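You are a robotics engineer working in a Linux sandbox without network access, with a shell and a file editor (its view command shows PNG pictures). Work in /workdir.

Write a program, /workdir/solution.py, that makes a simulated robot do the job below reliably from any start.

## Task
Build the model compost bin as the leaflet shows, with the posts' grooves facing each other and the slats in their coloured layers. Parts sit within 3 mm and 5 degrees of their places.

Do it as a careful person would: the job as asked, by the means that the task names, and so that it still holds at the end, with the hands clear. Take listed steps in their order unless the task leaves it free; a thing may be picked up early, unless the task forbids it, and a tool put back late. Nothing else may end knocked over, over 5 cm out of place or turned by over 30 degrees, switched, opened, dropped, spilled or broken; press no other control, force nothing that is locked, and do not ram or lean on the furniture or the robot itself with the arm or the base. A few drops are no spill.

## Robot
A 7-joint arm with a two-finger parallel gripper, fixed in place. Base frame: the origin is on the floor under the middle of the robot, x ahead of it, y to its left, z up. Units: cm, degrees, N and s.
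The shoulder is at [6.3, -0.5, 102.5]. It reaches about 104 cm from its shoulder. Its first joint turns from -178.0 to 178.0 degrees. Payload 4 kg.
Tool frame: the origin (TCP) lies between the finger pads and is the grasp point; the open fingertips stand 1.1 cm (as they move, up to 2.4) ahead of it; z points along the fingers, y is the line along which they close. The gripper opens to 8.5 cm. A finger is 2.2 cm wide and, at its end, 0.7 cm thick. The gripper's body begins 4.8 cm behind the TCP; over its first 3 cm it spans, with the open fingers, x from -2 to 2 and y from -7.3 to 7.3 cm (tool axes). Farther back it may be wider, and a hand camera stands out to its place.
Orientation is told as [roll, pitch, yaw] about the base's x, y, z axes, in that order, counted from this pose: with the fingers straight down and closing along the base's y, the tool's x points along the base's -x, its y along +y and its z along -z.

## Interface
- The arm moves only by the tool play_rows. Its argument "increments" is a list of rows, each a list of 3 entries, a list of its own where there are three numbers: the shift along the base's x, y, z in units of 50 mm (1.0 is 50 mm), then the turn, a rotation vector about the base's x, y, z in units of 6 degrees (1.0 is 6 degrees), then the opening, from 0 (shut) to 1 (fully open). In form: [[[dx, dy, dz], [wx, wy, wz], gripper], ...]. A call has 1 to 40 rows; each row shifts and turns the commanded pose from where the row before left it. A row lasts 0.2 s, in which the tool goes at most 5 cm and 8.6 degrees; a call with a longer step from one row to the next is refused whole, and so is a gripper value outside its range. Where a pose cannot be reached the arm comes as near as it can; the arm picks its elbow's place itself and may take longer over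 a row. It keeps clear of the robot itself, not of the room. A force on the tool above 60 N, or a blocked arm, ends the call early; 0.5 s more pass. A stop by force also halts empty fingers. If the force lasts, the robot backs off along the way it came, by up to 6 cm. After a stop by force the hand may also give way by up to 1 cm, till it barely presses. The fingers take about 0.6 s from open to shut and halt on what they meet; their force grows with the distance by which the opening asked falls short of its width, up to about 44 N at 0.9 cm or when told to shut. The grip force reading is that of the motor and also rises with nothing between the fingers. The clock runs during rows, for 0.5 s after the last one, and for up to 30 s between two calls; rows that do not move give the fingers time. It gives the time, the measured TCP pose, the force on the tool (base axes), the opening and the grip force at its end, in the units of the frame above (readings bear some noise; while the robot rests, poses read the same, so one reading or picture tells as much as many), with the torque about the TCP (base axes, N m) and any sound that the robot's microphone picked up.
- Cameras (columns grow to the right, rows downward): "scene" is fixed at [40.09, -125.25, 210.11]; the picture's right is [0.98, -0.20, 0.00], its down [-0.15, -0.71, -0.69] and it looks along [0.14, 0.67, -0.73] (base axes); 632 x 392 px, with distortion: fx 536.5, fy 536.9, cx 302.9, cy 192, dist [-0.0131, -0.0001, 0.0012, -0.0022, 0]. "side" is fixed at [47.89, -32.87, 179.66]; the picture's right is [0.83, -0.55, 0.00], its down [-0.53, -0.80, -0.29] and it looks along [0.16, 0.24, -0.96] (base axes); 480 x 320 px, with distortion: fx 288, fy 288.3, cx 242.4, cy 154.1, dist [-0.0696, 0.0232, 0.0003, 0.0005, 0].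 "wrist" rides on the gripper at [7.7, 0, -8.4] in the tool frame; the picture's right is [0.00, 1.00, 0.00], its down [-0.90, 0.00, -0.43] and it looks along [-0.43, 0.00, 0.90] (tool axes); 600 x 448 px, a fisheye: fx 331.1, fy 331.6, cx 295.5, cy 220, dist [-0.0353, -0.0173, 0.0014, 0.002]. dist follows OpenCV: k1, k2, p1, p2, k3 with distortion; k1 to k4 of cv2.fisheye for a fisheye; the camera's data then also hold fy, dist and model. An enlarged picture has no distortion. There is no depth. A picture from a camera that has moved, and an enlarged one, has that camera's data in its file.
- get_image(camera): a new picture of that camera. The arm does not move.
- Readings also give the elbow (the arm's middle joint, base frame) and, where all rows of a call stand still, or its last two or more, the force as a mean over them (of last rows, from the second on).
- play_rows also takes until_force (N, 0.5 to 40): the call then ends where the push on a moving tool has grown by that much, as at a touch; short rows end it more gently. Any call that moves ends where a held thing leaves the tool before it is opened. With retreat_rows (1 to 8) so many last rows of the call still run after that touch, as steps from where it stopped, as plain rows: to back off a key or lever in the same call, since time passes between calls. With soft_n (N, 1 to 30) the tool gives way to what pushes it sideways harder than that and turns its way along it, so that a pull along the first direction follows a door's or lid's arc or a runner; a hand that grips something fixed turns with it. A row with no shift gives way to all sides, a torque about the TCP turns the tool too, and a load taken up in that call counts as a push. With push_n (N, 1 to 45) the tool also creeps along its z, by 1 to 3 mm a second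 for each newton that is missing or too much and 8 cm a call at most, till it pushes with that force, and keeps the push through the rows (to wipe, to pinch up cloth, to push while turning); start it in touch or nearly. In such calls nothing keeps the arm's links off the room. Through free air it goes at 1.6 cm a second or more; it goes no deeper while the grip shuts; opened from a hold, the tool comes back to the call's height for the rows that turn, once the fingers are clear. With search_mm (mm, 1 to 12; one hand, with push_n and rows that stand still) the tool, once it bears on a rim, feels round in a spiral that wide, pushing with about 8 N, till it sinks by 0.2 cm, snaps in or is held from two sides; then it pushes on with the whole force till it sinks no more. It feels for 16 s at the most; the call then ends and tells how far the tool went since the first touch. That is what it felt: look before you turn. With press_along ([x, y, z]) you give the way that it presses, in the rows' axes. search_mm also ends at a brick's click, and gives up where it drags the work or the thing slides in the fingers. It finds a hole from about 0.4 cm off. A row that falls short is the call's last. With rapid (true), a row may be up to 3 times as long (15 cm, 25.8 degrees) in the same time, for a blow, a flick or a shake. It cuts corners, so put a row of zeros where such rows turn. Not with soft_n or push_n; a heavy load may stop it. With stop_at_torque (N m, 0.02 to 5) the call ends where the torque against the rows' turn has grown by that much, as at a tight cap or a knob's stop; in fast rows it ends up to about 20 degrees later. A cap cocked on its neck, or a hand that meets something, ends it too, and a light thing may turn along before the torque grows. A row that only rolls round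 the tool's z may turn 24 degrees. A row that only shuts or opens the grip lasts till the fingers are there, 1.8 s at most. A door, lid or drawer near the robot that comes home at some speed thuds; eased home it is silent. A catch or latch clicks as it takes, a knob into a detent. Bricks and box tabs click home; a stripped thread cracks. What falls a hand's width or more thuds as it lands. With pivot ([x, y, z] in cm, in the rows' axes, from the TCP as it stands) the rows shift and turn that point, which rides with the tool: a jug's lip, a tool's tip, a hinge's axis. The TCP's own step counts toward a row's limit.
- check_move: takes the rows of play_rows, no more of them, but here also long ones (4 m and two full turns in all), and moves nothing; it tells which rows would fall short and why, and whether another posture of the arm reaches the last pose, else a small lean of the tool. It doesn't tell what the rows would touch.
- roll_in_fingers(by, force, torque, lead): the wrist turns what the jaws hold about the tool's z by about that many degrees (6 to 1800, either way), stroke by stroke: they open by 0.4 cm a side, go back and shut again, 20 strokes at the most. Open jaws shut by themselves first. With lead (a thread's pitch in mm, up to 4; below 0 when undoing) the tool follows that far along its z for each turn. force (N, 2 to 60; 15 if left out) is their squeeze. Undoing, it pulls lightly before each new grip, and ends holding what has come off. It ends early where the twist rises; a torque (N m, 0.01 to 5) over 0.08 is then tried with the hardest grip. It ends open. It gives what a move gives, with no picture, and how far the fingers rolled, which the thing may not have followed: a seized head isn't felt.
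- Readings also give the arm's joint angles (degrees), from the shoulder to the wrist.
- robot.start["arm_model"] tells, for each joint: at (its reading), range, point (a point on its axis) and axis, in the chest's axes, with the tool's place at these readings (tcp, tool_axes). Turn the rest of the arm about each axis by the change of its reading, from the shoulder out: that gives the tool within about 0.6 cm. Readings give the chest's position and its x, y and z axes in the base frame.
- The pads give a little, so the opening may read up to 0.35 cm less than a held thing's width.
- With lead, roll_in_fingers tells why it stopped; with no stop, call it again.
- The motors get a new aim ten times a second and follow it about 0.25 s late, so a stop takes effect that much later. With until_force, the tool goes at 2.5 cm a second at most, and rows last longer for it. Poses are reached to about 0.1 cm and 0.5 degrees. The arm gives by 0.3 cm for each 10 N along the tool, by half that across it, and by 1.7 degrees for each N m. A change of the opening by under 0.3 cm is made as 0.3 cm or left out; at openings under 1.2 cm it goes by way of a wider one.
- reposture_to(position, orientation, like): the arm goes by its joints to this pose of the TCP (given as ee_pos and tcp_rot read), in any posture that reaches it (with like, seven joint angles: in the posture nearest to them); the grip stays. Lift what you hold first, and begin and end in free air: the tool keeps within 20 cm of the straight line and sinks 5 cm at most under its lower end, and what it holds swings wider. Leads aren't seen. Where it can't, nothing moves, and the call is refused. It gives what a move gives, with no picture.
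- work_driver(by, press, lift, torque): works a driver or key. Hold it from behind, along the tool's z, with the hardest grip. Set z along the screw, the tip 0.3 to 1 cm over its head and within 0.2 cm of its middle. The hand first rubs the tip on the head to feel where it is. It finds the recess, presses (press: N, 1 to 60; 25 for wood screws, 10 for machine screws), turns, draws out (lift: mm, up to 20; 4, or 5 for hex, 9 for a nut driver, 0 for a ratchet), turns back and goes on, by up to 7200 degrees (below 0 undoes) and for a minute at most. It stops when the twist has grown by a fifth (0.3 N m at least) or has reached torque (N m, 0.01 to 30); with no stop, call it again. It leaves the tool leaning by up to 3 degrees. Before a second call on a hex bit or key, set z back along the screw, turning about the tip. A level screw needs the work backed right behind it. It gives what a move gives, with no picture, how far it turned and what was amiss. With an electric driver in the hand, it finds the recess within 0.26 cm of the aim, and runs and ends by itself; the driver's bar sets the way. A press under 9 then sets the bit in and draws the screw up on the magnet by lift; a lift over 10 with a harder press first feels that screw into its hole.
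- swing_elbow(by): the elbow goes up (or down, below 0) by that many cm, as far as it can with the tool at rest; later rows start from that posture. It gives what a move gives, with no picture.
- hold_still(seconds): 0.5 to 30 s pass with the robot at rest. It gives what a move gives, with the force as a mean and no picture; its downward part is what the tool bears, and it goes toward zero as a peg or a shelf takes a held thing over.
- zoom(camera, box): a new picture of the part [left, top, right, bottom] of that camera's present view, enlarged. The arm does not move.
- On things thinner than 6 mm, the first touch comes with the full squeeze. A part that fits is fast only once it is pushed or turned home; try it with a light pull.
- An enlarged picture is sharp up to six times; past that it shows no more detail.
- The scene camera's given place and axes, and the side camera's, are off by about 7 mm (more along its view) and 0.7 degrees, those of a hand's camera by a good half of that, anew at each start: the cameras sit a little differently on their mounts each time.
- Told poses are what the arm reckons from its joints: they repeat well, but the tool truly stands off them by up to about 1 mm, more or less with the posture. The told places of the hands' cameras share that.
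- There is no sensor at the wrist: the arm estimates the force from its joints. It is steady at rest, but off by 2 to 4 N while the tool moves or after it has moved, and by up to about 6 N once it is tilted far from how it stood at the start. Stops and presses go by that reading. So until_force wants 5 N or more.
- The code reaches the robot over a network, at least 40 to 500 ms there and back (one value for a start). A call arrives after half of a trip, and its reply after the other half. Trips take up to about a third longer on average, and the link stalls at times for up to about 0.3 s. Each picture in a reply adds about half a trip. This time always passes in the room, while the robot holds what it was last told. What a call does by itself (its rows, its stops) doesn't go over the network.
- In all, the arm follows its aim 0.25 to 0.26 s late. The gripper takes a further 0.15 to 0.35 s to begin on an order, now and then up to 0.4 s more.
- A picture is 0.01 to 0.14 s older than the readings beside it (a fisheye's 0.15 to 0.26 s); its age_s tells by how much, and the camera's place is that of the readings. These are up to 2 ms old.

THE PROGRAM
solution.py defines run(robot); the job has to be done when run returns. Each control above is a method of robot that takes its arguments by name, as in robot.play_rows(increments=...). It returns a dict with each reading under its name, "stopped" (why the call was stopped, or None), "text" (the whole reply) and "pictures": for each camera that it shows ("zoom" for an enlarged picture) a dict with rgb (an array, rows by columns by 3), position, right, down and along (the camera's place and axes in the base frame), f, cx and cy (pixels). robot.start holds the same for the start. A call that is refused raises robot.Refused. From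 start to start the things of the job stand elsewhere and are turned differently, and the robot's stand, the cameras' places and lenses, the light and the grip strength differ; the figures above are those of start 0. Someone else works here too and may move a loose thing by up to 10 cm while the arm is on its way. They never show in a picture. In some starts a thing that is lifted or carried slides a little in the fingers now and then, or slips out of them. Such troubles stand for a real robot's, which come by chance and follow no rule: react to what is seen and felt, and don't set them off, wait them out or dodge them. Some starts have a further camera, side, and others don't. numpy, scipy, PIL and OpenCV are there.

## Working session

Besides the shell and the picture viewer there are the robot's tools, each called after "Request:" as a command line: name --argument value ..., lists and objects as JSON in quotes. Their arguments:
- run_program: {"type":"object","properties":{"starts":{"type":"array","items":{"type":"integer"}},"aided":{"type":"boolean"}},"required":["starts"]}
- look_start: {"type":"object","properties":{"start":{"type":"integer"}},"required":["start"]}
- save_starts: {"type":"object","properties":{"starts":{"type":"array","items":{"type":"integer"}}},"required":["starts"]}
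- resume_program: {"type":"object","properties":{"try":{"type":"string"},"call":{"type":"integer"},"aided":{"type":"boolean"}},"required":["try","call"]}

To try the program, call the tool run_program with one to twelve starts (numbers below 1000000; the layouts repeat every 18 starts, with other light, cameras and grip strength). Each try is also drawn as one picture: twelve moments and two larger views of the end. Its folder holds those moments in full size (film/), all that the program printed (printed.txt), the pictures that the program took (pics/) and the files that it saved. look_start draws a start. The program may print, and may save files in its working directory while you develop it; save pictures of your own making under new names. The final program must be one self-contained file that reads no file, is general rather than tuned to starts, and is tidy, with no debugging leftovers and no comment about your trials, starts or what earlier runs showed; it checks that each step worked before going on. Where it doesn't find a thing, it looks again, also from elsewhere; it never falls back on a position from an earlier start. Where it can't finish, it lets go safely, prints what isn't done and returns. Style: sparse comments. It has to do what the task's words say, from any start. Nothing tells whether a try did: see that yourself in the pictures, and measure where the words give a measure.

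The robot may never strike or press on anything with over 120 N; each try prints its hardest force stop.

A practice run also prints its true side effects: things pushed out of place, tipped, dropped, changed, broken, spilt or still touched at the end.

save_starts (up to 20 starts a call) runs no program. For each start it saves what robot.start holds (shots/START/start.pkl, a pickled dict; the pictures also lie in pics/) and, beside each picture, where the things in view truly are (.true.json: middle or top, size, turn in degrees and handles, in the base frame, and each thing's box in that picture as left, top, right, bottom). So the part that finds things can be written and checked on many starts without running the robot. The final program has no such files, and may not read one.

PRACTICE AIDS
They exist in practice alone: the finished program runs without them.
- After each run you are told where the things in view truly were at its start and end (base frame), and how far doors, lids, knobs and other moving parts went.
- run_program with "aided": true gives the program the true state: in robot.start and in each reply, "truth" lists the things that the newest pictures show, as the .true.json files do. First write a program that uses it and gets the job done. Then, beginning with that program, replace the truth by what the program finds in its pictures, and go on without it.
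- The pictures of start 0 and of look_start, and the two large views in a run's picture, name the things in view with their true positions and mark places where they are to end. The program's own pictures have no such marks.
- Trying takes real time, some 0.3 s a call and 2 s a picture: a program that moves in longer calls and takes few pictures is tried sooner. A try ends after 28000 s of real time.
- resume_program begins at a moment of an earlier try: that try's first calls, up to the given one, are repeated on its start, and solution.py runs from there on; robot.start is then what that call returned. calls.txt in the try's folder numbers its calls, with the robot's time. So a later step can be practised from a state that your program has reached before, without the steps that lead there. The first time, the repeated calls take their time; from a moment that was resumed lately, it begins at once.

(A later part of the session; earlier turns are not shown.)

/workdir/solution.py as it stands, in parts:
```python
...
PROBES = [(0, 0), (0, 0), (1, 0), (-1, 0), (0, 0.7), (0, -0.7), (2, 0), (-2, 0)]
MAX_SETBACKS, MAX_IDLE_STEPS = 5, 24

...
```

```bash
cd /workdir && ls runs/029_start100/pics | sed -n '1,6p'; awk '$2>1280 && $2<1620' runs/029_start100/calls.txt | tr '\n' ';' | sed 's/ s play_rows/p/g; s/ s zoom/Z/g'; echo; echo;  awk '$2>1130 && $2<1340' runs/029_start101/calls.txt | tr '\n' ';' | sed 's/ s play_rows/p/g; s/ s zoom/Z/g'; cat off.py; cat ends.py
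```

```text
000_scene.json
000_scene.png
000_side.json
000_side.png
000_wrist.json
000_wrist.png
592 1282.4p;593 1286.4p;594 1288.0p;595 1288.2Z;596 1290.2p;597 1290.4Z;598 1294.0p;599 1295.9p;600 1298.2p;601 1307.2p;602 1308.5p;603 1308.7Z;604 1309.1Z;605 1313.3p;606 1314.5p;607 1316.2p;608 1318.0p;609 1319.6p;610 1321.3p;611 1323.4p;612 1325.7p;613 1328.1p;614 1329.4p;615 1331.3p;616 1333.0p;617 1334.8p;618 1335.0Z;619 1336.9p;620 1340.0p;621 1342.1p;622 1342.3Z;623 1344.1p;624 1344.3Z;625 1347.7p;626 1349.6p;627 1351.9p;628 1361.1p;629 1362.9p;630 1364.9 s swing_elbow;631 1366.2p;632 1366.4Z;633 1366.8Z;634 1369.6p;635 1371.3p;636 1373.5p;637 1375.8p;638 1378.1p;639 1380.4p;640 1382.5p;641 1387.1p;642 1387.3Z;643 1389.4p;644 1389.6Z;645 1389.9Z;646 1392.6p;647 1394.3p;648 1396.0p;649 1397.9p;650 1400.2p;651 1402.5p;652 1404.8p;653 1406.4p;654 1410.7p;655 1411.0Z;656 1414.7p;657 1414.9Z;658 1415.6Z;659 1419.4p;660 1421.1p;661 1423.2p;662 1425.5p;663 1427.9p;664 1430.2p;665 1432.2p;666 1433.5p;667 1435.4p;668 1437.1p;669 1438.7p;670 1438.9Z;671 1441.5p;672 1446.8p;673 1448.1p;674 1448.3Z;675 1452.3p;676 1453.7p;677 1453.8Z;678 1460.3p;679 1461.6p;680 1463.0 s swing_elbow;681 1464.3p;682 1464.4Z;683 1470.6p;684 1471.9p;685 1472.1Z;686 1474.7p;687 1476.0p;688 1476.2Z;689 1479.8p;690 1481.1p;691 1481.3Z;692 1485.2p;693 1486.4p;694 1486.7Z;695 1491.4p;696 1492.7p;697 1492.9Z;698 1496.9p;699 1498.2p;700 1498.4Z;701 1504.8p;702 1506.7 s swing_elbow;703 1508.0p;704 1508.2Z;705 1518.0p;706 1519.3p;707 1519.5Z;708 1523.5p;709 1524.8p;710 1525.0Z;711 1531.5p;712 1532.8p;713 1534.1p;714 1534.3Z;715 1542.9p;716 1544.2p;717 1544.3 s get_image;718 1547.6p;719 1548.9p;720 1549.1 s get_image;721 1552.3p;722 1553.6p;723 1553.8 s get_image;724 1557.4p;725 1558.7p;726 1558.9Z;727 1561.5p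;728 1562.8p;729 1563.0Z;730 1565.8p;731 1567.1p;732 1567.3Z;733 1571.2p;734 1572.5p;735 1572.7Z;736 1575.7p;737 1577.0p;738 1577.3Z;739 1580.9p;740 1582.2p;741 1582.4Z;742 1586.2p;743 1587.5p;744 1587.8Z;745 1592.6p;746 1593.9p;747 1594.1Z;748 1596.9p;749 1597.9 s swing_elbow;750 1599.2p;751 1599.4Z;752 1602.3p;753 1603.6p;754 1603.8Z;755 1607.4p;756 1608.7p;757 1608.9Z;758 1611.3p;759 1614.0p;760 1615.5p;

552 1137.7p;553 1140.3p;554 1141.5p;555 1141.6Z;556 1141.9Z;557 1147.9p;558 1149.2p;559 1150.8p;560 1152.4p;561 1154.0p;562 1155.6p;563 1157.6p;564 1159.8p;565 1162.0p;566 1163.2p;567 1165.8p;568 1167.4p;569 1169.1p;570 1170.3p;571 1170.4Z;572 1174.7p;573 1180.7p;574 1182.1p;575 1182.2Z;576 1184.0p;577 1184.1Z;578 1187.5p;579 1189.3p;580 1191.5p;581 1198.0p;582 1199.5 s swing_elbow;583 1200.7p;584 1200.8Z;585 1203.0p;586 1204.8p;587 1206.0p;588 1207.8p;589 1209.4p;590 1211.6p;591 1217.1p;592 1218.3p;593 1218.4Z;594 1222.2p;595 1223.4p;596 1223.5Z;597 1229.8p;598 1231.0p;599 1232.2p;600 1232.3Z;601 1244.7p;602 1246.5p;603 1246.6Z;604 1248.2p;605 1248.3Z;606 1251.5p;607 1253.2p;608 1255.5p;609 1263.2p;610 1264.3 s swing_elbow;611 1265.5p;612 1265.7Z;613 1265.9Z;614 1268.7p;615 1270.5p;616 1272.7p;617 1274.9p;618 1277.1p;619 1281.1p;620 1281.2Z;621 1284.0p;622 1284.1Z;623 1284.4Z;624 1287.2p;625 1289.0p;626 1291.2p;627 1293.4p;628 1295.8p;629 1299.8p;630 1299.9Z;631 1302.5p;632 1302.6Z;633 1302.8Z;634 1305.3p;635 1306.5p;636 1308.0p;637 1310.0p;638 1312.2p;639 1314.5p;640 1316.7p;641 1319.0p;642 1320.2p;643 1322.0p;644 1323.7p;645 1325.0p;646 1326.2p;647 1326.3Z;648 1328.4p;649 1328.5Z;650 1330.5p;651 1333.1p;652 1335.1p;from sol import *
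import sol,glob,pickle,types
def load(run):
    d=pickle.load(open(f'/workdir/runs/{run}/dbg.pkl','rb'))
    files=[f for f in sorted(glob.glob(f'/workdir/runs/{run}/pics/*.png'),key=lambda f:int(f.split('/')[-1].split('_')[0])) if not f.split('/')[-1].startswith('000')]
    files=files[len(files)-len(d['shots']):]
    white=next(iter(d['states'].values()))['white'] if d['states'] else d.get('white')
    def view(k):
        shot,tool,width=d['shots'][k][:3]
        v=View(dict(shot,rgb=cv2.imread(files[k])[:,:,::-1].copy()),d['mount'],placed(tool,hand_solids(width),0.1),white)
        v.tool=tool; v.width=width
        return v
    d['view']=view; d['files']=files; d['white']=white
    return d
def bare(d,survey=0):
    j=Job.__new__(Job); j.mount=d['mount']; j.camera=d['camera']; j.calibrated=True; j.white=d['white']
    j.base=None; j.fixtures=[]; j.loose=[]; j.built={}; j.held=j.grip=None; j.homes=[]; j.lost={}; j.unsure=False; j.failed_grasps=[]; j.rescues=3; j.slack=0.0
    j.arm=types.SimpleNamespace(reply=dict(time_s=0),width=0); j.robot=types.SimpleNamespace(last={})
    for kind,col,T in (d['surveys'][survey] if isinstance(survey,int) else survey):
        p=Part(kind,T,col)
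        if kind=='base': j.base=p
        elif kind in('rack','tray','holder'): j.fixtures.append(p)
        else: j.loose.append(p)
    for part, board in itertools.product(j.loose, j.fixtures):
        if part.kind in RECESSES and part.upright and board.kind in FLAT and over(board, part.middle):
            j.homes.append((RECESSES[part.kind], board.kind, inv(board.T) @ raised(part.T, SLOT_DEPTH)))
    return j
DBG['dir']='/workdir/view'
import sys,glob,cv2,numpy as np,pickle
from off import *
tiles=[]
for r in sorted(glob.glob('runs/%s_*'%sys.argv[1]),key=lambda s:int(s.split('start')[1])):
    f=sorted(glob.glob(r+'/pics/*.png'),key=lambda f:int(f.split('/')[-1].split('_')[0]))[-1]
    a=cv2.imread(sorted(glob.glob(r+'/film/*.png'))[-1]); b=cv2.resize(cv2.imread(f),(230,230))
    h,w=a.shape[:2]; a=cv2.resize(a[int(h*.15):int(h*.85),int(w*.2):int(w*.85)],(345,230),interpolation=cv2.INTER_CUBIC)
    t=np.hstack([a,b]); cv2.putText(t,r.split('start')[1],(4,20),0,0.7,(255,0,255),2); tiles.append(t)
tiles+=[tiles[0]*0]*(-len(tiles)%3)
cv2.imwrite('view/ends.png',np.vstack([np.hstack(tiles[k:k+3]) for k in range(0,len(tiles),3)]))
```

```bash
cd /workdir && cat > mont.py <<'E'
import sys,glob,cv2,numpy as np,re
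run=sys.argv[1]; lo,hi=int(sys.argv[2]),int(sys.argv[3]); size=int(sys.argv[4]) if len(sys.argv)>4 else 320
calls=[l.split() for l in open(f'runs/{run}/calls.txt')]
pc=[int(c[0]) for c in calls if c[-1] in('zoom','get_image')]
files=[f for f in sorted(glob.glob(f'runs/{run}/pics/*.png'),key=lambda f:int(f.split('/')[-1].split('_')[0])) if not f.split('/')[-1].startswith('000')]
print(len(pc),len(files),files[:3],files[-3:])
tiles=[]
for c,f in zip(pc,files[len(files)-len(pc):]):
    if lo<=c<=hi:
        im=cv2.resize(cv2.imread(f)[::-1,::-1],(size,size),interpolation=cv2.INTER_AREA); cv2.putText(im,str(c)+' '+f.split('/')[-1][:4],(4,20),0,0.6,(255,0,255),2); tiles.append(im)
n=max(1,1600//size)
tiles+=[tiles[0]*0]*(-len(tiles)%n)
cv2.imwrite('view/mont.png',np.vstack([np.hstack(tiles[k:k+n]) for k in range(0,len(tiles),n)]))
E
python mont.py 029_start100 620 700; cp view/mont.png view/m100.png; python mont.py 029_start101 573 665; cp view/mont.png view/m101.png
```

```text
380 380 ['runs/029_start100/pics/001_wrist.png', 'runs/029_start100/pics/007_wrist.png', 'runs/029_start100/pics/011_wrist.png'] ['runs/029_start100/pics/1501_zoom.png', 'runs/029_start100/pics/1504_zoom.png', 'runs/029_start100/pics/1506_zoom.png']
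299 299 ['runs/029_start101/pics/001_wrist.png', 'runs/029_start101/pics/007_wrist.png', 'runs/029_start101/pics/011_wrist.png'] ['runs/029_start101/pics/1225_zoom.png', 'runs/029_start101/pics/1229_zoom.png', 'runs/029_start101/pics/1232_zoom.png']
```

View /workdir/view/m100.png

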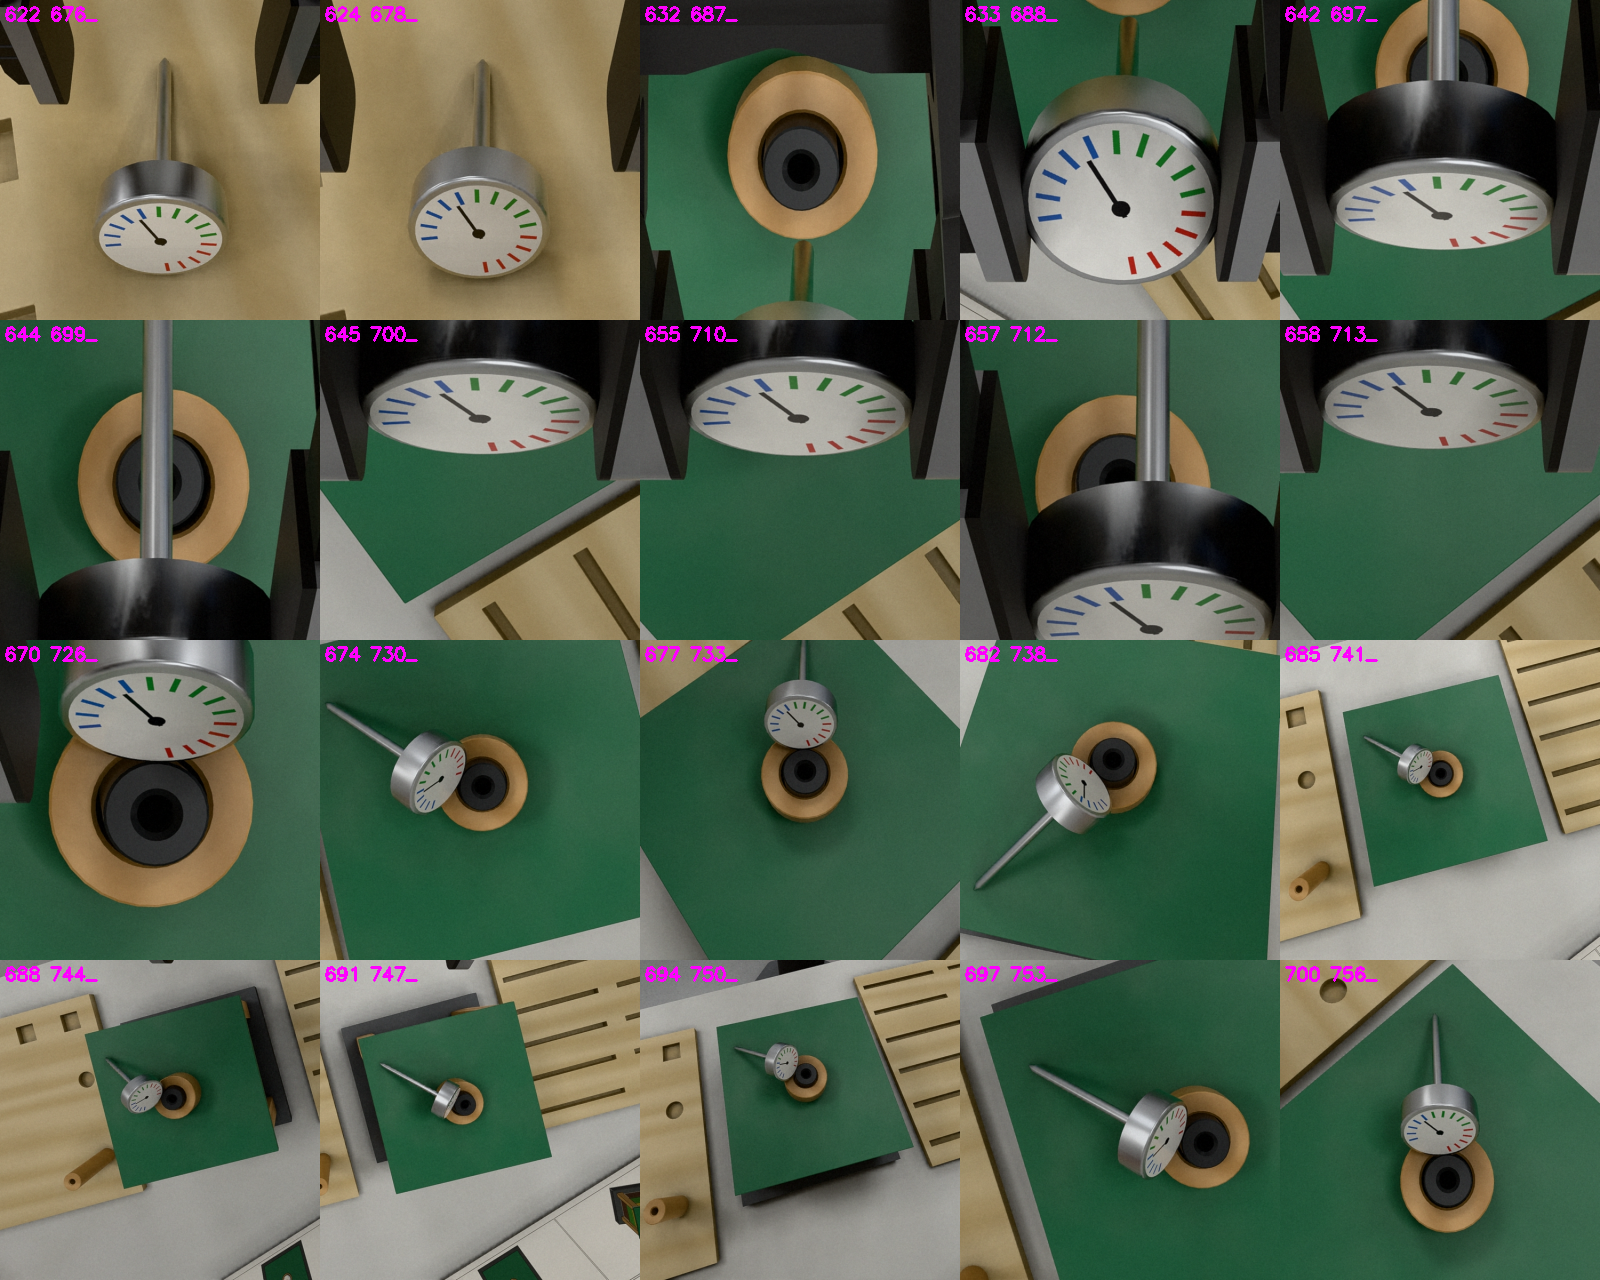

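View /workdir/view/m101.png

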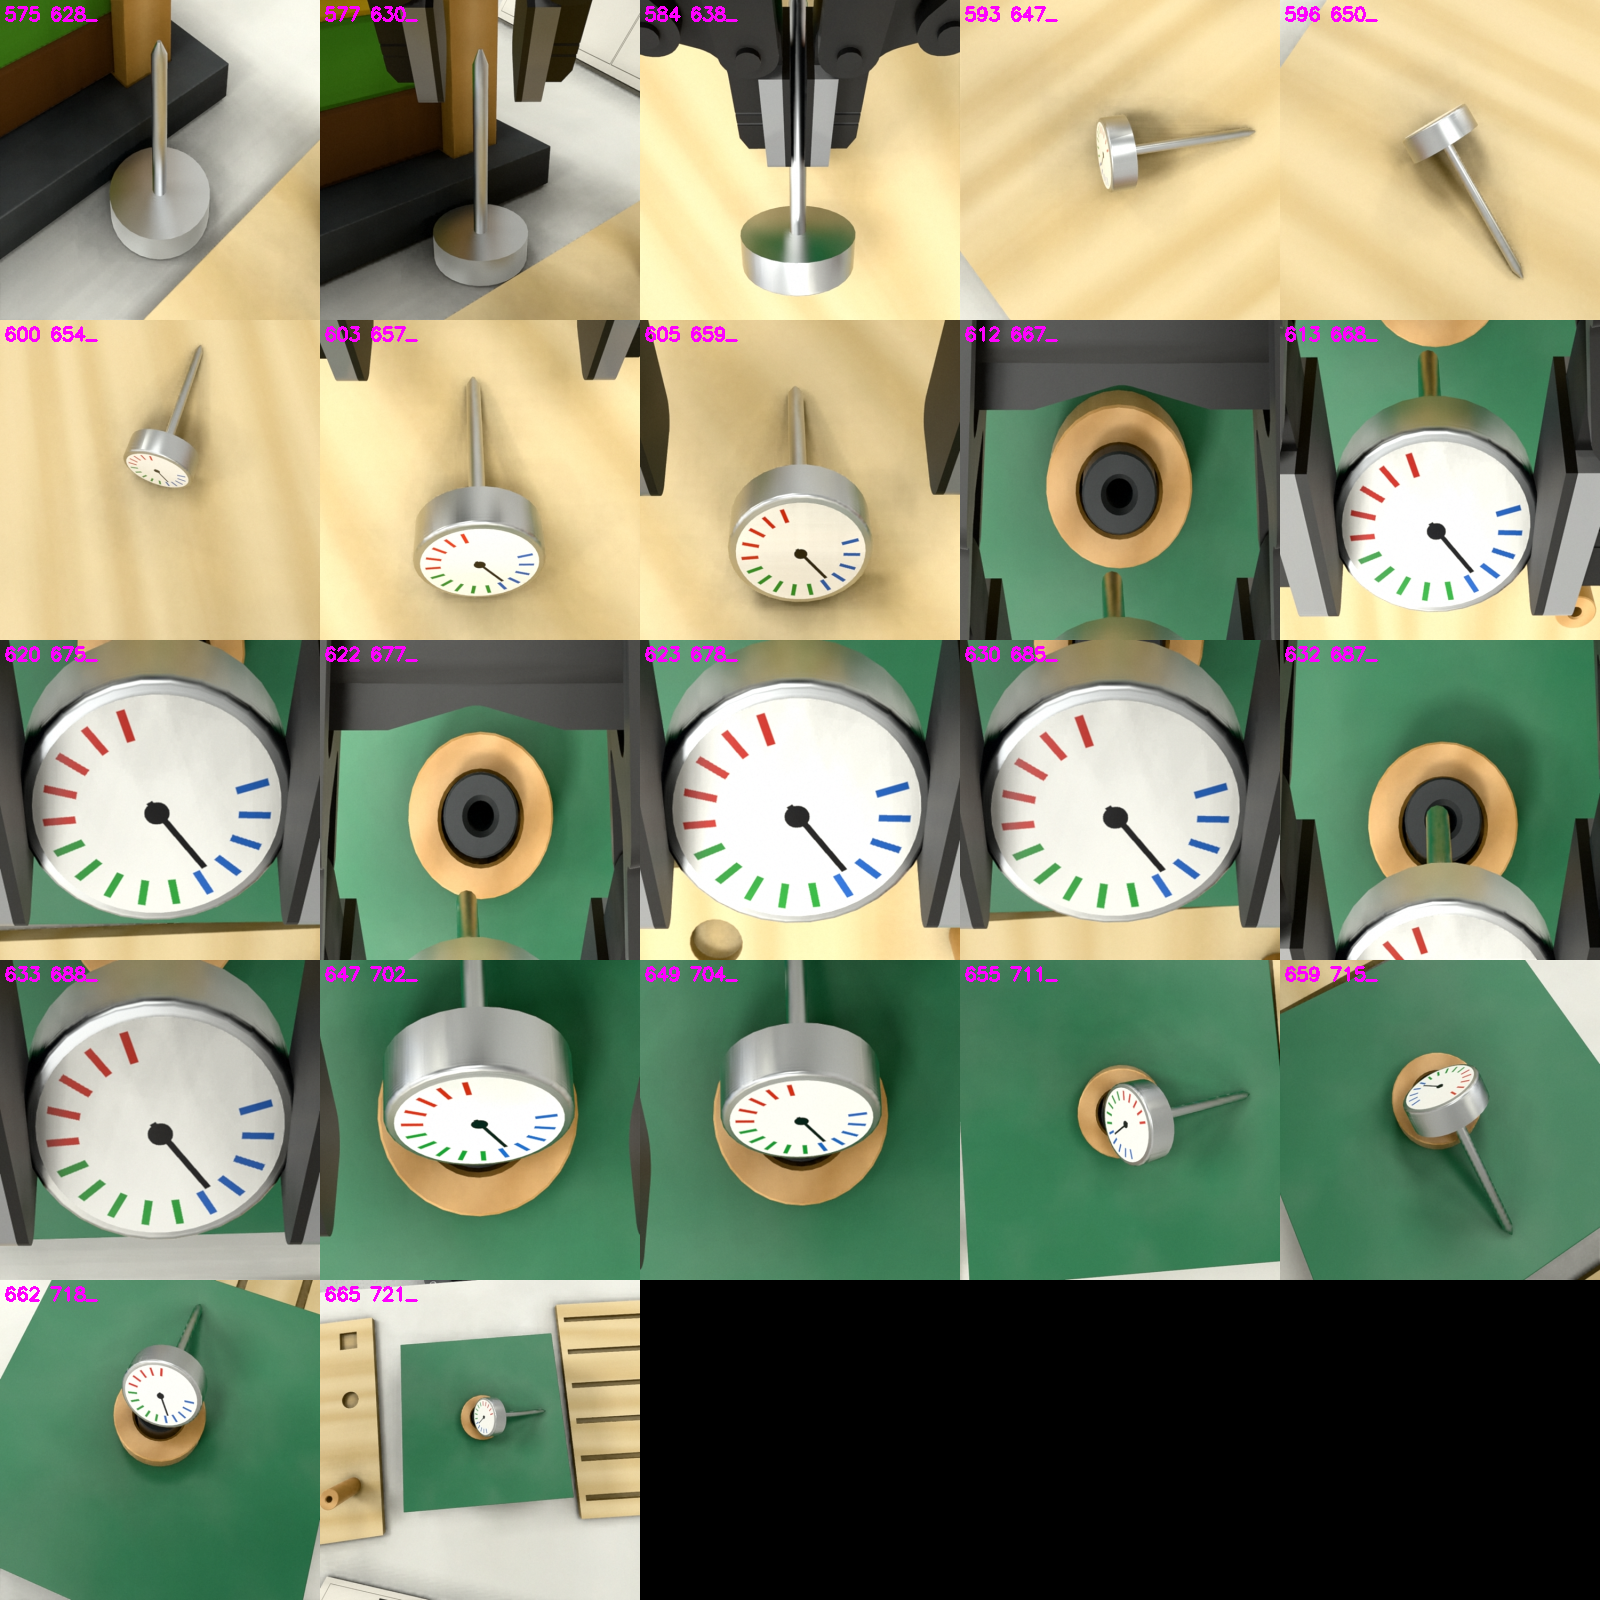

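```bash
cd /workdir && python build.py && sed -i 's/MAX_SETBACKS, MAX_IDLE_STEPS = 5, 24/MAX_SETBACKS, MAX_IDLE_STEPS = 1, 3/' solution.py && grep -c "IDLE_STEPS = 1, 3" solution.py; for r in runs/02[0128]_*; do echo "$r: $(awk '/^== \(.thermometer/{f=1} f' $r/log.txt | grep -E "lowered|grip|held" | sed 's/shot.*moved//' | tr '\n' '|' | cut -c1-260)"; done
```

```text
2264 lines
1
runs/020_start36:   [101] grip thermometer share 0.88  [-0.03 -0.03  0.2  -0.11 -0.18 -1.02]|  lowered to 0.11 (0, 0)|
runs/020_start39:   [112] grip thermometer share 0.89  [ 0.01 -0.04  0.09 -0.31 -0.15 -0.01]|  lowered to 0.04 (0, 0)|
runs/020_start40:   [113] grip thermometer share 0.89  [-0.12  0.03  0.05 -0.2   0.01  0.06]|  lowered to 0.07 (0, 0)|
runs/020_start41:   [101] grip thermometer share 0.81  [-0.18  0.05  0.03 -0.32 -0.54 -2.05]|  lowered to 0.16 (0, 0)|
runs/020_start42:   [198] grip thermometer share 0.95  [-0.05  0.04  0.1  -0.23 -0.14  0.62]|  lowered to 0.00 (0, 0)|
runs/020_start43:   [118] grip thermometer share 0.86  [-0.08 -0.05  0.1   0.02 -5.65 -0.59]|  lowered to 0.01 (0, 0)|
runs/020_start44:   [107] grip thermometer share 0.95  [-0.11  0.02 -0.03 -0.33  1.51 -0.08]|  lowered to 0.20 (0, 0)|
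runs/020_start49: 
runs/020_start52:   [105] grip thermometer share 0.82  [-0.13 -0.03  0.45  0.78 -3.47  0.02]|  lowered to -0.07 (0, 0)|
runs/020_start53:   [103] grip thermometer share 0.86  [-0.12  0.03  0.04  0.04  0.09  0.33]|  lowered to 0.08 (0, 0)|
runs/021_start57:   [114] grip thermometer share 0.89  [ 0.01 -0.05  0.11  0.08 -0.04 -0.14]|  lowered to 0.03 (0, 0)|
runs/021_start58:   [107] grip thermometer share 0.88  [-0.13 -0.05  0.05  0.18  0.2   0.48]|  lowered to 0.08 (0, 0)|
runs/021_start59:   [113] grip thermometer share 0.74  [-0.02  0.02 -0.08  0.55 -0.24 -0.63]|  lowered to 0.18 (0, 0)|
runs/021_start60:   [107] grip thermometer share 0.94  [0.07 0.02 0.14 0.07 0.04 0.16]|  lowered to 0.04 (0, 0)|
runs/021_start61:   [110] grip thermometer share 0.89  [ 0.04  0.01  0.1   0.14 -0.04  0.02]|  lowered to -0.10 (0, 0)|
runs/021_start62:   [107] grip thermometer share 1.00  [-0.11  0.    0.01 -0.26  1.7   0.03]|  lowered to 0.07 (0, 0)|
runs/021_start63:   [107] grip thermometer share 0.80  [-0.18  0.03  0.05 -0.32  0.53  0.15]|  lowered to 0.11 (0, 0)|
runs/021_start64:   [111] grip thermometer share 0.88  [ 0.03  0.01  0.18  0.   -4.55  0.27]|  lowered to 6.83 (0, 0)|  [113] grip thermometer share 0.90  [-0.02 -0.01  0.02  0.06  0.03  0.05]|  lowered to -0.11 (0, 0)|
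runs/021_start66: 
runs/021_start67:   [108] grip thermometer share 0.93  [-0.18  0.02  0.13 -1.    0.35 -0.34]|  lowered to -0.00 (0, 0)|
runs/021_start70:   [107] grip thermometer share 0.94  [ 0.07  0.04  0.02 -0.34 -0.04 -0.41]|  lowered to 0.07 (0, 0)|
runs/021_start71:   [104] grip thermometer share 0.85  [-0.1   0.04  0.02  0.49 -0.34  0.03]|  lowered to 0.07 (0, 0)|
runs/022_start72:   [102] grip thermometer share 0.94  [-0.01 -0.03  0.12  0.19 -0.26  0.43]|  lowered to 0.08 (0, 0)|
runs/022_start73:   [111] grip thermometer share 0.89  [-0.05  0.01 -0.17  0.31  0.66 -0.03]|  lowered to 0.13 (0, 0)|
runs/022_start74:   [119] grip thermometer share 0.97  [0.11 0.02 0.01 0.06 0.1  0.18]|  lowered to 0.05 (0, 0)|
runs/022_start75:   [118] grip thermometer share 0.85  [-0.53  0.03  0.1   0.12 -4.44 -0.25]|  lowered to 0.12 (0, 0)|
runs/022_start76:   [118] grip thermometer share 0.89  [-0.24 -0.02  0.04 -0.71  1.25  0.31]|  lowered to 0.16 (0, 0)|
runs/022_start77:   [103] grip thermometer share 0.82  [-0.18 -0.01 -0.13 -0.26 -0.51  0.08]|  lowered to 0.14 (0, 0)|
runs/022_start78:   [102] grip thermometer share 0.90  [ 0.13  0.02  0.25 -0.43 -2.31  0.38]|  lowered to 0.16 (0, 0)|
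runs/022_start79:   [110] grip thermometer share 0.95  [-0.15  0.05  0.32  0.08 -0.39  0.38]|  lowered to -0.03 (0, 0)|
runs/022_start83:   [113] grip thermometer share 0.95  [ 0.13  0.05  0.31 -1.3   2.86  0.42]|  lowered to 0.07 (0, 0)|
runs/022_start84:   [145] grip thermometer share 0.89  [-0.2   0.01  0.07  0.05 -0.1  -0.02]|  lowered to 0.04 (0, 0)|
runs/022_start86:   [101] grip thermometer share 0.75  [-0.22  0.02  0.16 -0.52  1.14 -0.54]|  lowered to 0.09 (0, 0)|
runs/022_start87:   [111] grip thermometer share 0.88  [-0.26  0.05  0.11 -0.21  2.21 -1.  ]|  lowered to 0.09 (0, 0)|
runs/028_start80:   [119] grip thermometer share 0.90  [-0.07  0.01  0.08 -0.7   0.01  0.16]|  lowered to 0.01 (0, 0)|
runs/028_start81:   [105] grip thermometer share 0.90  [-0.06 -0.01 -0.02 -0.57  2.07  0.24]|  lowered to 0.11 (0, 0)|
runs/028_start82:   [116] grip thermometer share 0.81  [-0.15 -0.02  0.12 -0.1   0.27 -0.08]|  lowered to 0.09 (0, 0)|
runs/028_start85:   [112] grip thermometer share 0.90  [-0.16 -0.01  0.15  0.02  0.53 -0.01]|  lowered to 0.04 (0, 0)|
runs/028_start88:   [112] grip thermometer share 0.86  [-0.12  0.03  0.29 -0.68 -4.31 -0.29]|  lowered to 6.92 (0, 0)|  [113] grip thermometer share 0.87  [-0.03  0.01  0.   -0.25  0.    0.44]|  [116] grip thermometer share 0.82  [ 0.01  0.01  0.01 -0.21 -0.03 -0.21]|  lowered 
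runs/028_start89:   [107] grip thermometer share 0.98  [-0.15  0.03  0.09 -0.04  0.4   0.29]|  lowered to 0.05 (0, 0)|
runs/028_start90:   [099] grip thermometer share 0.84  [-0.07  0.05  0.13  0.63 -0.46  0.62]|  lowered to 0.02 (0, 0)|
runs/028_start91:    !! t 1281.5 stopped in row 5: the held thing left the tool; the commanded pose is now the measured one ['stopped in row 5: the held thing left the tool; the commanded pose is now the measured one']|  [120] grip thermometer share 0.90  [ 0.13 -0.01  0.12 -0.
runs/028_start92:   [113] grip thermometer share 0.86  [-0.01  0.04  0.07 -0.34  0.07  0.62]|  lowered to 0.03 (0, 0)|
runs/028_start93:   [112] grip thermometer share 0.95  [-0.01  0.    0.02  0.1  -0.32  0.28]|  lowered to 0.03 (0, 0)|
runs/028_start94:   [109] grip thermometer share 0.90  [-0.3   0.01  0.09 -1.06 -0.56  0.07]|  lowered to 0.02 (0, 0)|
runs/028_start95:   [099] grip thermometer share 0.78  [-0.06  0.05 -0.02  0.72 -0.02 -0.17]|  lowered to 0.13 (0, 0)|
```

Request:
run_program --starts '[100,101]'

```text
start 100: the program ran to its end; ended at 1331 s after 611 calls; force stops 0; side effects: none; picture: runs/030_start100/film.png
truly, at the start (base frame, cm): compost bin base middle [57.2, -15.8, 75.1], turned -92.0 degrees; brown slat middle [62.3, 5.2, 76.0], turned -92.0 degrees; brown slat middle [67.3, 5.0, 76.0], turned -92.0 degrees; brown slat middle [42.3, 5.8, 76.0], turned -92.0 degrees; brown slat middle [47.3, 5.6, 76.0], turned -92.0 degrees; green slat middle [47.7, 21.3, 76.0], turned -92.0 degrees; green slat middle [52.7, 21.2, 76.0], turned -92.0 degrees; green slat middle [57.7, 21.0, 76.0], turned -92.0 degrees; green slat middle [57.3, 5.3, 76.0], turned -92.0 degrees; yellow slat middle [42.7, 21.5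, 76.0], turned -92.0 degrees; yellow slat middle [67.7, 20.7, 76.0], turned -92.0 degrees; yellow slat middle [52.3, 5.5, 76.0], turned -92.0 degrees; yellow slat middle [62.7, 20.9, 76.0], turned -92.0 degrees; grooved post middle [44.3, -32.9, 79.9], turned -2.0 degrees; grooved post middle [44.1, -39.7, 79.9], turned -92.0 degrees; grooved post middle [43.9, -46.5, 79.9], turned 178.0 degrees
truly, at the end (base frame, cm): compost bin base middle [57.2, -15.8, 75.1], turned -92.0 degrees; brown slat middle [64.2, -16.1, 77.8], turned -92.0 degrees; brown slat middle [50.2, -15.6, 77.8], turned -92.0 degrees; brown slat middle [57.0, -22.8, 77.8], turned -2.0 degrees; green slat middle [57.0, -22.8, 81.0], turned -2.0 degrees; green slat middle [64.2, -16.1, 81.0], turned 88.0 degrees; green slat middle [50.3, -15.5, 81.0], turned -92.0 degrees; green slat middle [57.4, -8.9, 81.0], turned 178.0 degrees; yellow slat middle [57.0, -22.8, 84.2], turned 178.0 degrees; yellow slat middle [57.5, -8.9, 84.2], turned 178.0 degrees; yellow slat middle [50.2, -15.5, 84.2], turned 88.0 degrees; yellow slat middle [64.2, -16.0, 84.2], turned -92.0 degrees; grooved post middle [50.0, -22.6, 80.3], turned -2.0 degrees; grooved post middle [50.5, -8.6, 80.4], turned -91.0 degrees; grooved post middle [64.4, -9.1, 80.3], turned 178.0 degrees; grooved post middle [64.0, -23.1, 80.3], turned 88.0 degrees
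trouble: the brown slat has shifted too far in the fingers
trouble: the hand cannot get at the thermometer
trouble: the hand cannot get at the thermometer
built 18 real 1096 s waiting 925 sim 1331.2 pics 129
Not done (the hand cannot get at the thermometer): thermometer

start 101: the program ran to its end; ended at 1259 s after 614 calls; force stops 0; side effects: none; picture: runs/030_start101/film.png
truly, at the start (base frame, cm): compost bin base middle [60.8, -4.2, 75.1], turned -90.0 degrees; brown slat middle [67.9, 15.3, 76.0], turned -92.0 degrees; brown slat middle [72.9, 15.1, 76.0], turned -92.0 degrees; brown slat middle [47.9, 15.9, 76.0], turned -92.0 degrees; brown slat middle [52.9, 15.7, 76.0], turned -92.0 degrees; green slat middle [53.4, 31.4, 76.0], turned -92.0 degrees; green slat middle [58.4, 31.3, 76.0], turned -92.0 degrees; green slat middle [63.4, 31.1, 76.0], turned -92.0 degrees; green slat middle [62.9, 15.4, 76.0], turned -92.0 degrees; yellow slat middle [48.4, 31.6, 76.0], turned -92.0 degrees; yellow slat middle [73.4, 30.8, 76.0], turned -92.0 degrees; yellow slat middle [57.9, 15.6, 76.0], turned -92.0 degrees; yellow slat middle [68.4, 31.0, 76.0], turned -92.0 degrees; grooved post middle [48.2, -23.4, 79.9], turned 3.0 degrees; grooved post middle [48.5, -30.2, 79.9], turned -87.0 degrees; grooved post middle [48.8, -37.0, 79.9], turned -177.0 degrees
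truly, at the end (base frame, cm): compost bin base middle [60.8, -4.2, 75.1], turned -90.0 degrees; brown slat middle [67.9, -4.2, 77.8], turned -90.0 degrees; brown slat middle [53.8, -4.3, 77.8], turned -90.0 degrees; brown slat middle [60.7, 2.7, 77.8], turned 0.0 degrees; brown slat middle [60.8, -11.2, 77.8], turned 0.0 degrees; green slat middle [60.8, 2.7, 81.0], turned 0.0 degrees; green slat middle [67.9, -4.2, 81.0], turned 90.0 degrees; green slat middle [53.8, -4.3, 81.0], turned -90.0 degrees; green slat middle [60.8, -11.2, 81.0], turned -180.0 degrees; yellow slat middle [67.9, -4.3, 84.2], turned -89.0 degrees; yellow slat middle [53.8, -4.3, 84.2], turned 90.0 degrees; yellow slat middle [60.8, 2.7, 84.2], turned -180.0 degrees; yellow slat middle [60.8, -11.3, 84.2], turned -180.0 degrees; grooved post middle [67.9, -11.2, 80.3], turned 90.0 degrees; grooved post middle [53.8, 2.7, 80.3], turned -90.0 degrees; grooved post middle [67.8, 2.8, 80.3], turned -179.0 degrees
built 19 real 1059 s waiting 922 sim 1259.1 pics 129
```

```bash
cd /workdir; for r in runs/030_start100 runs/030_start101; do echo == $r; awk '/^== \(.lid/{f=1} f' $r/log.txt | cut -c1-230; done; grep -n "thermometer" runs/030_start100/log.txt | head -20 | cut -c1-200
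```

```text
== runs/030_start100
== ('lid',) lid [ 60.85 -49.88  76.89] z0 cost 0.4 leans 10 10 w 4.4 [0.2  0.05 3.51] t 1230.2 real 1007 call 571
   off [-0.02  0.15 -0.1 ] [-0.26  0.03 -0.18] [-35.0, 51.7, 14.2, 46.4, -5.8, 74.4, -32.9]
        colour lid 0.93 edges 0.99
        colour lid 0.93 edges 0.99
  [100] refit lid share 0.99 shot 122 [ 60.82 -49.95  75.67] 88.1 moved [-0.03 -0.07 -0.02  0.01  0.01  0.01]
        colour lid 0.91 edges 1.00
        colour lid 0.91 edges 1.00
  [101] refit lid share 1.00 shot 123 [ 60.82 -49.94  75.69] 88.1 moved [-0.    0.01  0.01  0.01  0.06  0.01]
  closed 4.25 40.8 [-0.7  0.2 -1. ] [ 0.02 -0.09  0.09 -0.03 -0.13  0.24]
   carry 18 heights 3.1 3.1 17.4
  [102] refit tube share 0.71 shot 124 [ 57.3  -15.73  74.83] -74.8 moved [-0.03  0.02  0.   -0.15  0.   -0.03]
     tight 0.92 loose 0.92 [ 0.13 -0.01 -0.02 -0.2   0.15  0.23]
  [103] grip lid share 0.92 shot 125 [ 56.21 -28.45  91.89] 177.8 moved [ 0.13 -0.01 -0.02 -0.2   0.15  0.23]
   carry 10 heights 13.6 17.2 17.5
   settled 0 0.032
    h 2.95 [ 0.01  0.05  0.05  0.07 -0.13  0.18] [ 0.9 -0.2 -0.9] [0.02, 0.13, 0.05]
    h 1.35 [-0.01  0.06 -0.01  0.07 -0.13  0.18] [-1.8  0.  -0.6] [0.08, -0.34, 0.08]
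    h -0.25 [ 0.03 -0.02  0.27  0.1  -0.23  0.18] [-1.5  0.4  5.4] [-0.05, -0.04, 0.1]
  lowered to 0.02 (0, 0)
        colour lid 0.95 edges 0.91
        colour lid 0.95 edges 0.91
  [104] refit lid share 0.91 shot 126 [ 57.28 -15.82  85.88] 178.4 moved [ 0.02  0.   -0.01  0.23 -0.01  0.32]
  adopted ('lid',) 0.08 [ 0.02  0.   -0.01  0.23 -0.01  0.32]
TROUBLE Trouble('the hand cannot get at the thermometer') t 1278.8 call 595 [ 54.04 -20.23  97.45]
  [105] thermometer share 0.80 shot 129 [ 64.18 -27.28  75.88] -176.9 moved [   0.47    1.14   -0.02   -6.7    -0.31 -178.82]
   keep thermometer 0.80 gap 0.07 [ 65.27 -24.92  75.77] [-0.01 -0.03 -1.  ] [-0.42 -0.91  0.04] 
TROUBLE Trouble('the hand cannot get at the thermometer') t 1306.3 call 607 [ 64.19 -24.4   91.71]
== runs/030_start101
== ('lid',) lid [ 64.9  -41.36  76.82] z0 cost 0.2 leans 5 5 w 4.4 [0.   0.1  3.33] t 1075.4 real 898 call 529
        colour lid 0.92 edges 0.96
        colour lid 0.92 edges 0.96
  [101] refit lid share 0.96 shot 114 [ 64.88 -41.35  75.59] 21.2 moved [-0.02  0.   -0.03 -0.11  0.17 -0.09]
        colour lid 0.90 edges 0.99
        colour lid 0.90 edges 0.99
  [102] refit lid share 0.99 shot 115 [ 64.89 -41.3   75.54] 21.2 moved [ 0.01  0.05 -0.05 -0.   -0.03  0.05]
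  closed 4.4 42.8 [-1.4  0.5  2.8] [-0.04 -0.08  0.06 -0.11  0.07 -0.11]
   carry 22 heights 3.0 10.0 25.8
  [103] refit tube share 0.83 shot 116 [60.75 -4.23 74.69] -62.8 moved [-0.04  0.01 -0.07 -0.01  0.07 -0.04]
     tight 0.88 loose 0.88 [-0.08 -0.04 -0.01  0.16 -0.24 -0.2 ]
  [104] grip lid share 0.88 shot 117 [ 67.75 -17.36 100.14] -179.7 moved [-0.08 -0.04 -0.01  0.16 -0.23 -0.2 ]
   carry 11 heights 13.5 16.8 25.7
   off [-0.14 -0.05 -0.11] [ 0.27 -0.46  0.11] [-10.4, 37.8, -4.9, 74.2, -2.7, 68.1, 97.6]
   settled 1 0.018
    h 2.95 [ 0.06  0.02 -0.07  0.07 -0.06  0.15] [-1.6  1.7 -1. ] [-0.12, -0.17, 0.18]
    h 1.35 [ 0.07  0.03 -0.11  0.07 -0.06  0.15] [-0.9  1.9  1.8] [-0.3, -0.15, 0.13]
    h -0.25 [0.09 0.05 0.26 0.07 0.04 0.15] [-0.5  1.2  5.9] [-0.07, 0.11, 0.26]
  lowered to -0.01 (0, 0)
        colour lid 0.95 edges 0.92
        colour lid 0.95 edges 0.92
  [105] refit lid share 0.92 shot 118 [60.85 -4.16 85.76] -179.7 moved [ 0.07  0.06 -0.05 -0.07  0.07  0.18]
  adopted ('lid',) 0.12 [ 0.07  0.06 -0.05 -0.07  0.07  0.18]
== rest z100 [ 61.98 -40.19] thermometer [ 65.1  -16.34  77.92] z180 cost 20.0 leans -35 45 w 0.4 [ 0.24  0.9  -3.72] t 1131.2 real 950 call 555
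   elbow [-15.3, 40.3, 30.3, 82.7, -60.0, 68.2, -74.1]
  [106] refit thermometer share 0.90 shot 119 [ 65.13 -16.28  75.31] -63.0 moved [ 0.05  0.03 -0.01 -0.03 -0.08  1.66]
  [107] refit thermometer share 0.92 shot 120 [ 65.14 -16.24  75.27] -60.4 moved [ 0.01  0.05 -0.04 -0.05  0.1   2.57]
  closed 0.48 39.8 [0.  0.5 2.3] [-0.06  0.08 -0.3  -0.08 -0.01 -0.33]
   carry 17 heights 3.0 3.3 6.1
   elbow [-3.4, 79.9, 53.8, 32.7, -8.3, 83.2, -97.1]
     tight 0.89 loose 0.89 [ 0.08  0.03  0.16 -0.36  0.23 -0.16]
  [108] grip thermometer share 0.89 shot 121 [ 61.86 -40.21  80.1 ] -32.7 moved [ 0.09  0.03  0.14 -0.37  0.23 -0.18]
    h -0.25 [-0.05  0.09  0.15 -0.16 -0.03 -0.14] [0.7 4.1 3.9] [-0.3, 0.2, 0.22]
  lowered to -0.08 (0, 0)
   elbow [-53.7, 34.7, -29.5, 89.5, 27.4, 40.1, -21.2]
   off [-0.03  0.13 -0.1 ] [0.32 0.14 0.15] [-47.2, 34.8, -18.8, 92.0, 19.7, 34.1, -15.7]
   elbow [-44.0, 61.9, -30.4, 29.3, 26.4, 92.2, 59.2]
  [109] thermometer share 0.84 shot 124 [ 62.46 -39.49  77.1 ] -102.5 moved [ 0.03 -0.03  0.14 -0.59 -4.28  0.58]
   keep thermometer 0.84 gap 0.10 [ 63.74 -37.31  76.5 ] [-0.11 -0.19 -0.97] [-0.49 -0.84  0.22] 
== ('thermometer',) thermometer [ 63.74 -37.31  76.5 ] z77 cost 5.7 leans -5 72 w 3.6 [-1.22  0.    1.7 ] t 1201.0 real 1011 call 587
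  [110] refit thermometer share 0.80 shot 125 [ 62.48 -39.47  77.05] -120.1 moved [ 0.02  0.02 -0.05  0.16 -0.09  0.28]
  [111] refit thermometer share 0.96 shot 126 [ 62.49 -39.4   76.95] -120.2 moved [ 0.01  0.07 -0.1   0.13 -0.07 -0.08]
  closed 3.52 42.8 [-1.8  2.   1.1] [ 0.02 -0.05  0.12 -0.12 -0.16 -0.11]
   carry 25 heights 3.0 4.6 18.3
  [112] refit tube share 0.97 shot 127 [60.76 -4.31 74.79] -62.8 moved [ 0.02 -0.08  0.1  -0.08 -0.01  0.02]
     tight 0.39 loose 0.89 [-0.    0.04  0.27 -1.18 -1.68  0.25]
  [113] grip thermometer share 0.89 shot 128 [60.75 -4.4  98.69] -91.0 moved [-0.    0.04  0.27 -1.18 -1.68  0.25]
   settled 0 0.016
    h 6.55 [ 0.03  0.03  0.08 -0.02 -0.   -0.27] [3.3 2.3 2. ] [0.44, 0.25, -0.45]
    h 4.95 [ 0.05  0.05  0.02 -0.02 -0.   -0.27] [2.  6.3 0.4] [0.07, 0.4, -0.3]
    h 3.35 [-0.02  0.02  0.07 -0.02 -0.03 -0.17] [0.7 3.7 1.7] [0.46, 0.26, -0.24]
    h 1.75 [-0.01  0.01 -0.01 -0.02 -0.   -0.27] [1.2 5.1 1.2] [0.3, 0.06, -0.34]
    h -0.25 [ 0.06  0.04  0.37 -0.22 -0.2  -0.19] [3.3 5.9 8.3] [0.29, 0.28, -0.71]
  lowered to 0.09 (0, 0)
  [114] refit thermometer share 0.97 shot 129 [60.76 -4.21 89.16] -89.8 moved [-0.03  0.07 -0.05 -0.33  0.05  0.01]
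  adopted ('thermometer',) 0.12 [-0.03  0.07 -0.05 -0.33  0.05  0.01]
169:spots thermometer [(array([ 63.6, -28.4]), 0.242), (array([ 61.8, -32.6]), 0.24), (array([ 36.6, -62.6]), 0.045), (array([ 72.8, -57.2]), 0.038), (array([36.2,  3.6]), 0.035)]
171:  [001] thermometer share 0.82 shot 22 [ 64.17 -27.28  75.83] -53.4 moved [   0.44    1.06   -0.07    2.7    -3.72 -178.57]
172:   keep thermometer 0.82 gap 0.03 [ 65.26 -24.92  75.75] [-0.01 -0.02 -1.  ] [-0.42 -0.91  0.02] 
173:  [002] survey ['base', 'brown slat', 'brown slat', 'brown slat', 'brown slat', 'green slat', 'green slat', 'green slat', 'green slat', 'holder', 'lid', 'post', 'post', 'post', 'post', 'rack', 'th
640:TROUBLE Trouble('the hand cannot get at the thermometer') t 1278.8 call 595 [ 54.04 -20.23  97.45]
641:  [105] thermometer share 0.80 shot 129 [ 64.18 -27.28  75.88] -176.9 moved [   0.47    1.14   -0.02   -6.7    -0.31 -178.82]
642:   keep thermometer 0.80 gap 0.07 [ 65.27 -24.92  75.77] [-0.01 -0.03 -1.  ] [-0.42 -0.91  0.04] 
643:TROUBLE Trouble('the hand cannot get at the thermometer') t 1306.3 call 607 [ 64.19 -24.4   91.71]
```

```bash
cd /workdir && sed -n 165,200p runs/030_start100/log.txt | cut -c1-250; python mont.py 029_start100 56 130 260; python - <<'E'
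import cv2,numpy as np
a=cv2.imread('/workdir/runs/030_start100/f001.jpg'); b=cv2.imread('/workdir/runs/030_start100/f105.jpg')
print(a.shape,b.shape)
w=1600
cv2.imwrite('/workdir/view/t.png',np.vstack([cv2.resize(x,(w,int(x.shape[0]*w/x.shape[1]))) for x in (a,b)]))
E
```

```text
        colour yellow slat 0.25 edges 0.13
        colour yellow slat 0.26 edges 0.11
  (refit yellow slat share 0.08) [67.74 27.66 74.41] 98.1
      colour 0.17 [66.8 28.6]
spots thermometer [(array([ 63.6, -28.4]), 0.242), (array([ 61.8, -32.6]), 0.24), (array([ 36.6, -62.6]), 0.045), (array([ 72.8, -57.2]), 0.038), (array([36.2,  3.6]), 0.035)]
   elbow [-11.7, 51.3, 32.3, 52.0, -24.9, 81.9, -54.5]
  [001] thermometer share 0.82 shot 22 [ 64.17 -27.28  75.83] -53.4 moved [   0.44    1.06   -0.07    2.7    -3.72 -178.57]
   keep thermometer 0.82 gap 0.03 [ 65.26 -24.92  75.75] [-0.01 -0.02 -1.  ] [-0.42 -0.91  0.02] 
  [002] survey ['base', 'brown slat', 'brown slat', 'brown slat', 'brown slat', 'green slat', 'green slat', 'green slat', 'green slat', 'holder', 'lid', 'post', 'post', 'post', 'post', 'rack', 'thermometer', 'tray', 'tube', 'yellow slat', 'yellow sla
== ('post', 0) post [ 43.73 -53.25  79.99] z0 cost 0.0 leans -0 0 w 2.4 [0.   0.   8.99] t 159.8 real 130 call 68
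        colour post 0.90 edges 0.98
        colour post 0.90 edges 0.98
        colour post 0.90 edges 0.88
        colour post 0.90 edges 0.58
        colour post 0.90 edges 0.51
  [003] refit post share 0.98 shot 23 [ 43.71 -53.2   74.44] -2.0 moved [-0.02  0.04 -0.    0.16 -0.04 -0.17]
        colour post 0.91 edges 1.00
        colour post 0.91 edges 1.00
        colour post 0.91 edges 0.85
        colour post 0.91 edges 0.66
        colour post 0.91 edges 0.57
  [004] refit post share 1.00 shot 24 [ 43.69 -53.19  74.46] -1.8 moved [-0.03  0.01  0.03  0.07  0.02  0.18]
  closed 2.41 40.5 [-0.4  1.1  0.7] [-0.03 -0.12  0.13 -0.23 -0.09  0.05]
   carry 25 heights 3.1 4.1 4.8
   off [-0.03 -0.11  0.14] [ 0.2  -0.01 -0.19] [-16.1, 49.4, 6.2, 60.9, -5.2, 70.0, 19.8]
  [005] refit socket share 0.79 shot 25 [ 63.98 -23.06  76.28] 88.0 moved [-0.04 -0.05  0.   -0.    0.   -0.12]
  [006] grip post share 1.00 shot 26 [ 64.18 -19.52  78.88] 87.8 moved [ 0.08  0.01 -0.06 -0.12 -0.19  0.06]
   settled 0 0.009
    h 1.05 [-0.02  0.    0.02 -0.01  0.09 -0.03] [ 0.6  1.1 -0.7] [-0.03, 0.24, -0.01]
    h -0.25 [ 0.02 -0.04  0.36 -0.01  0.09  0.07] [-2.3 -0.5  5.7] [0.28, 0.14, 0.23]
  lowered to 0.10 (0, 0)
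        colour post 0.85 edges 1.00
        colour post 0.85 edges 1.00
        colour post 0.85 edges 0.81
        colour post 0.85 edges 0.81
        colour post 0.85 edges 0.62
380 380 ['runs/029_start100/pics/001_wrist.png', 'runs/029_start100/pics/007_wrist.png', 'runs/029_start100/pics/011_wrist.png'] ['runs/029_start100/pics/1501_zoom.png', 'runs/029_start100/pics/1504_zoom.png', 'runs/029_start100/pics/1506_zoom.png']
(600, 1800, 3) (600, 1800, 3)
```

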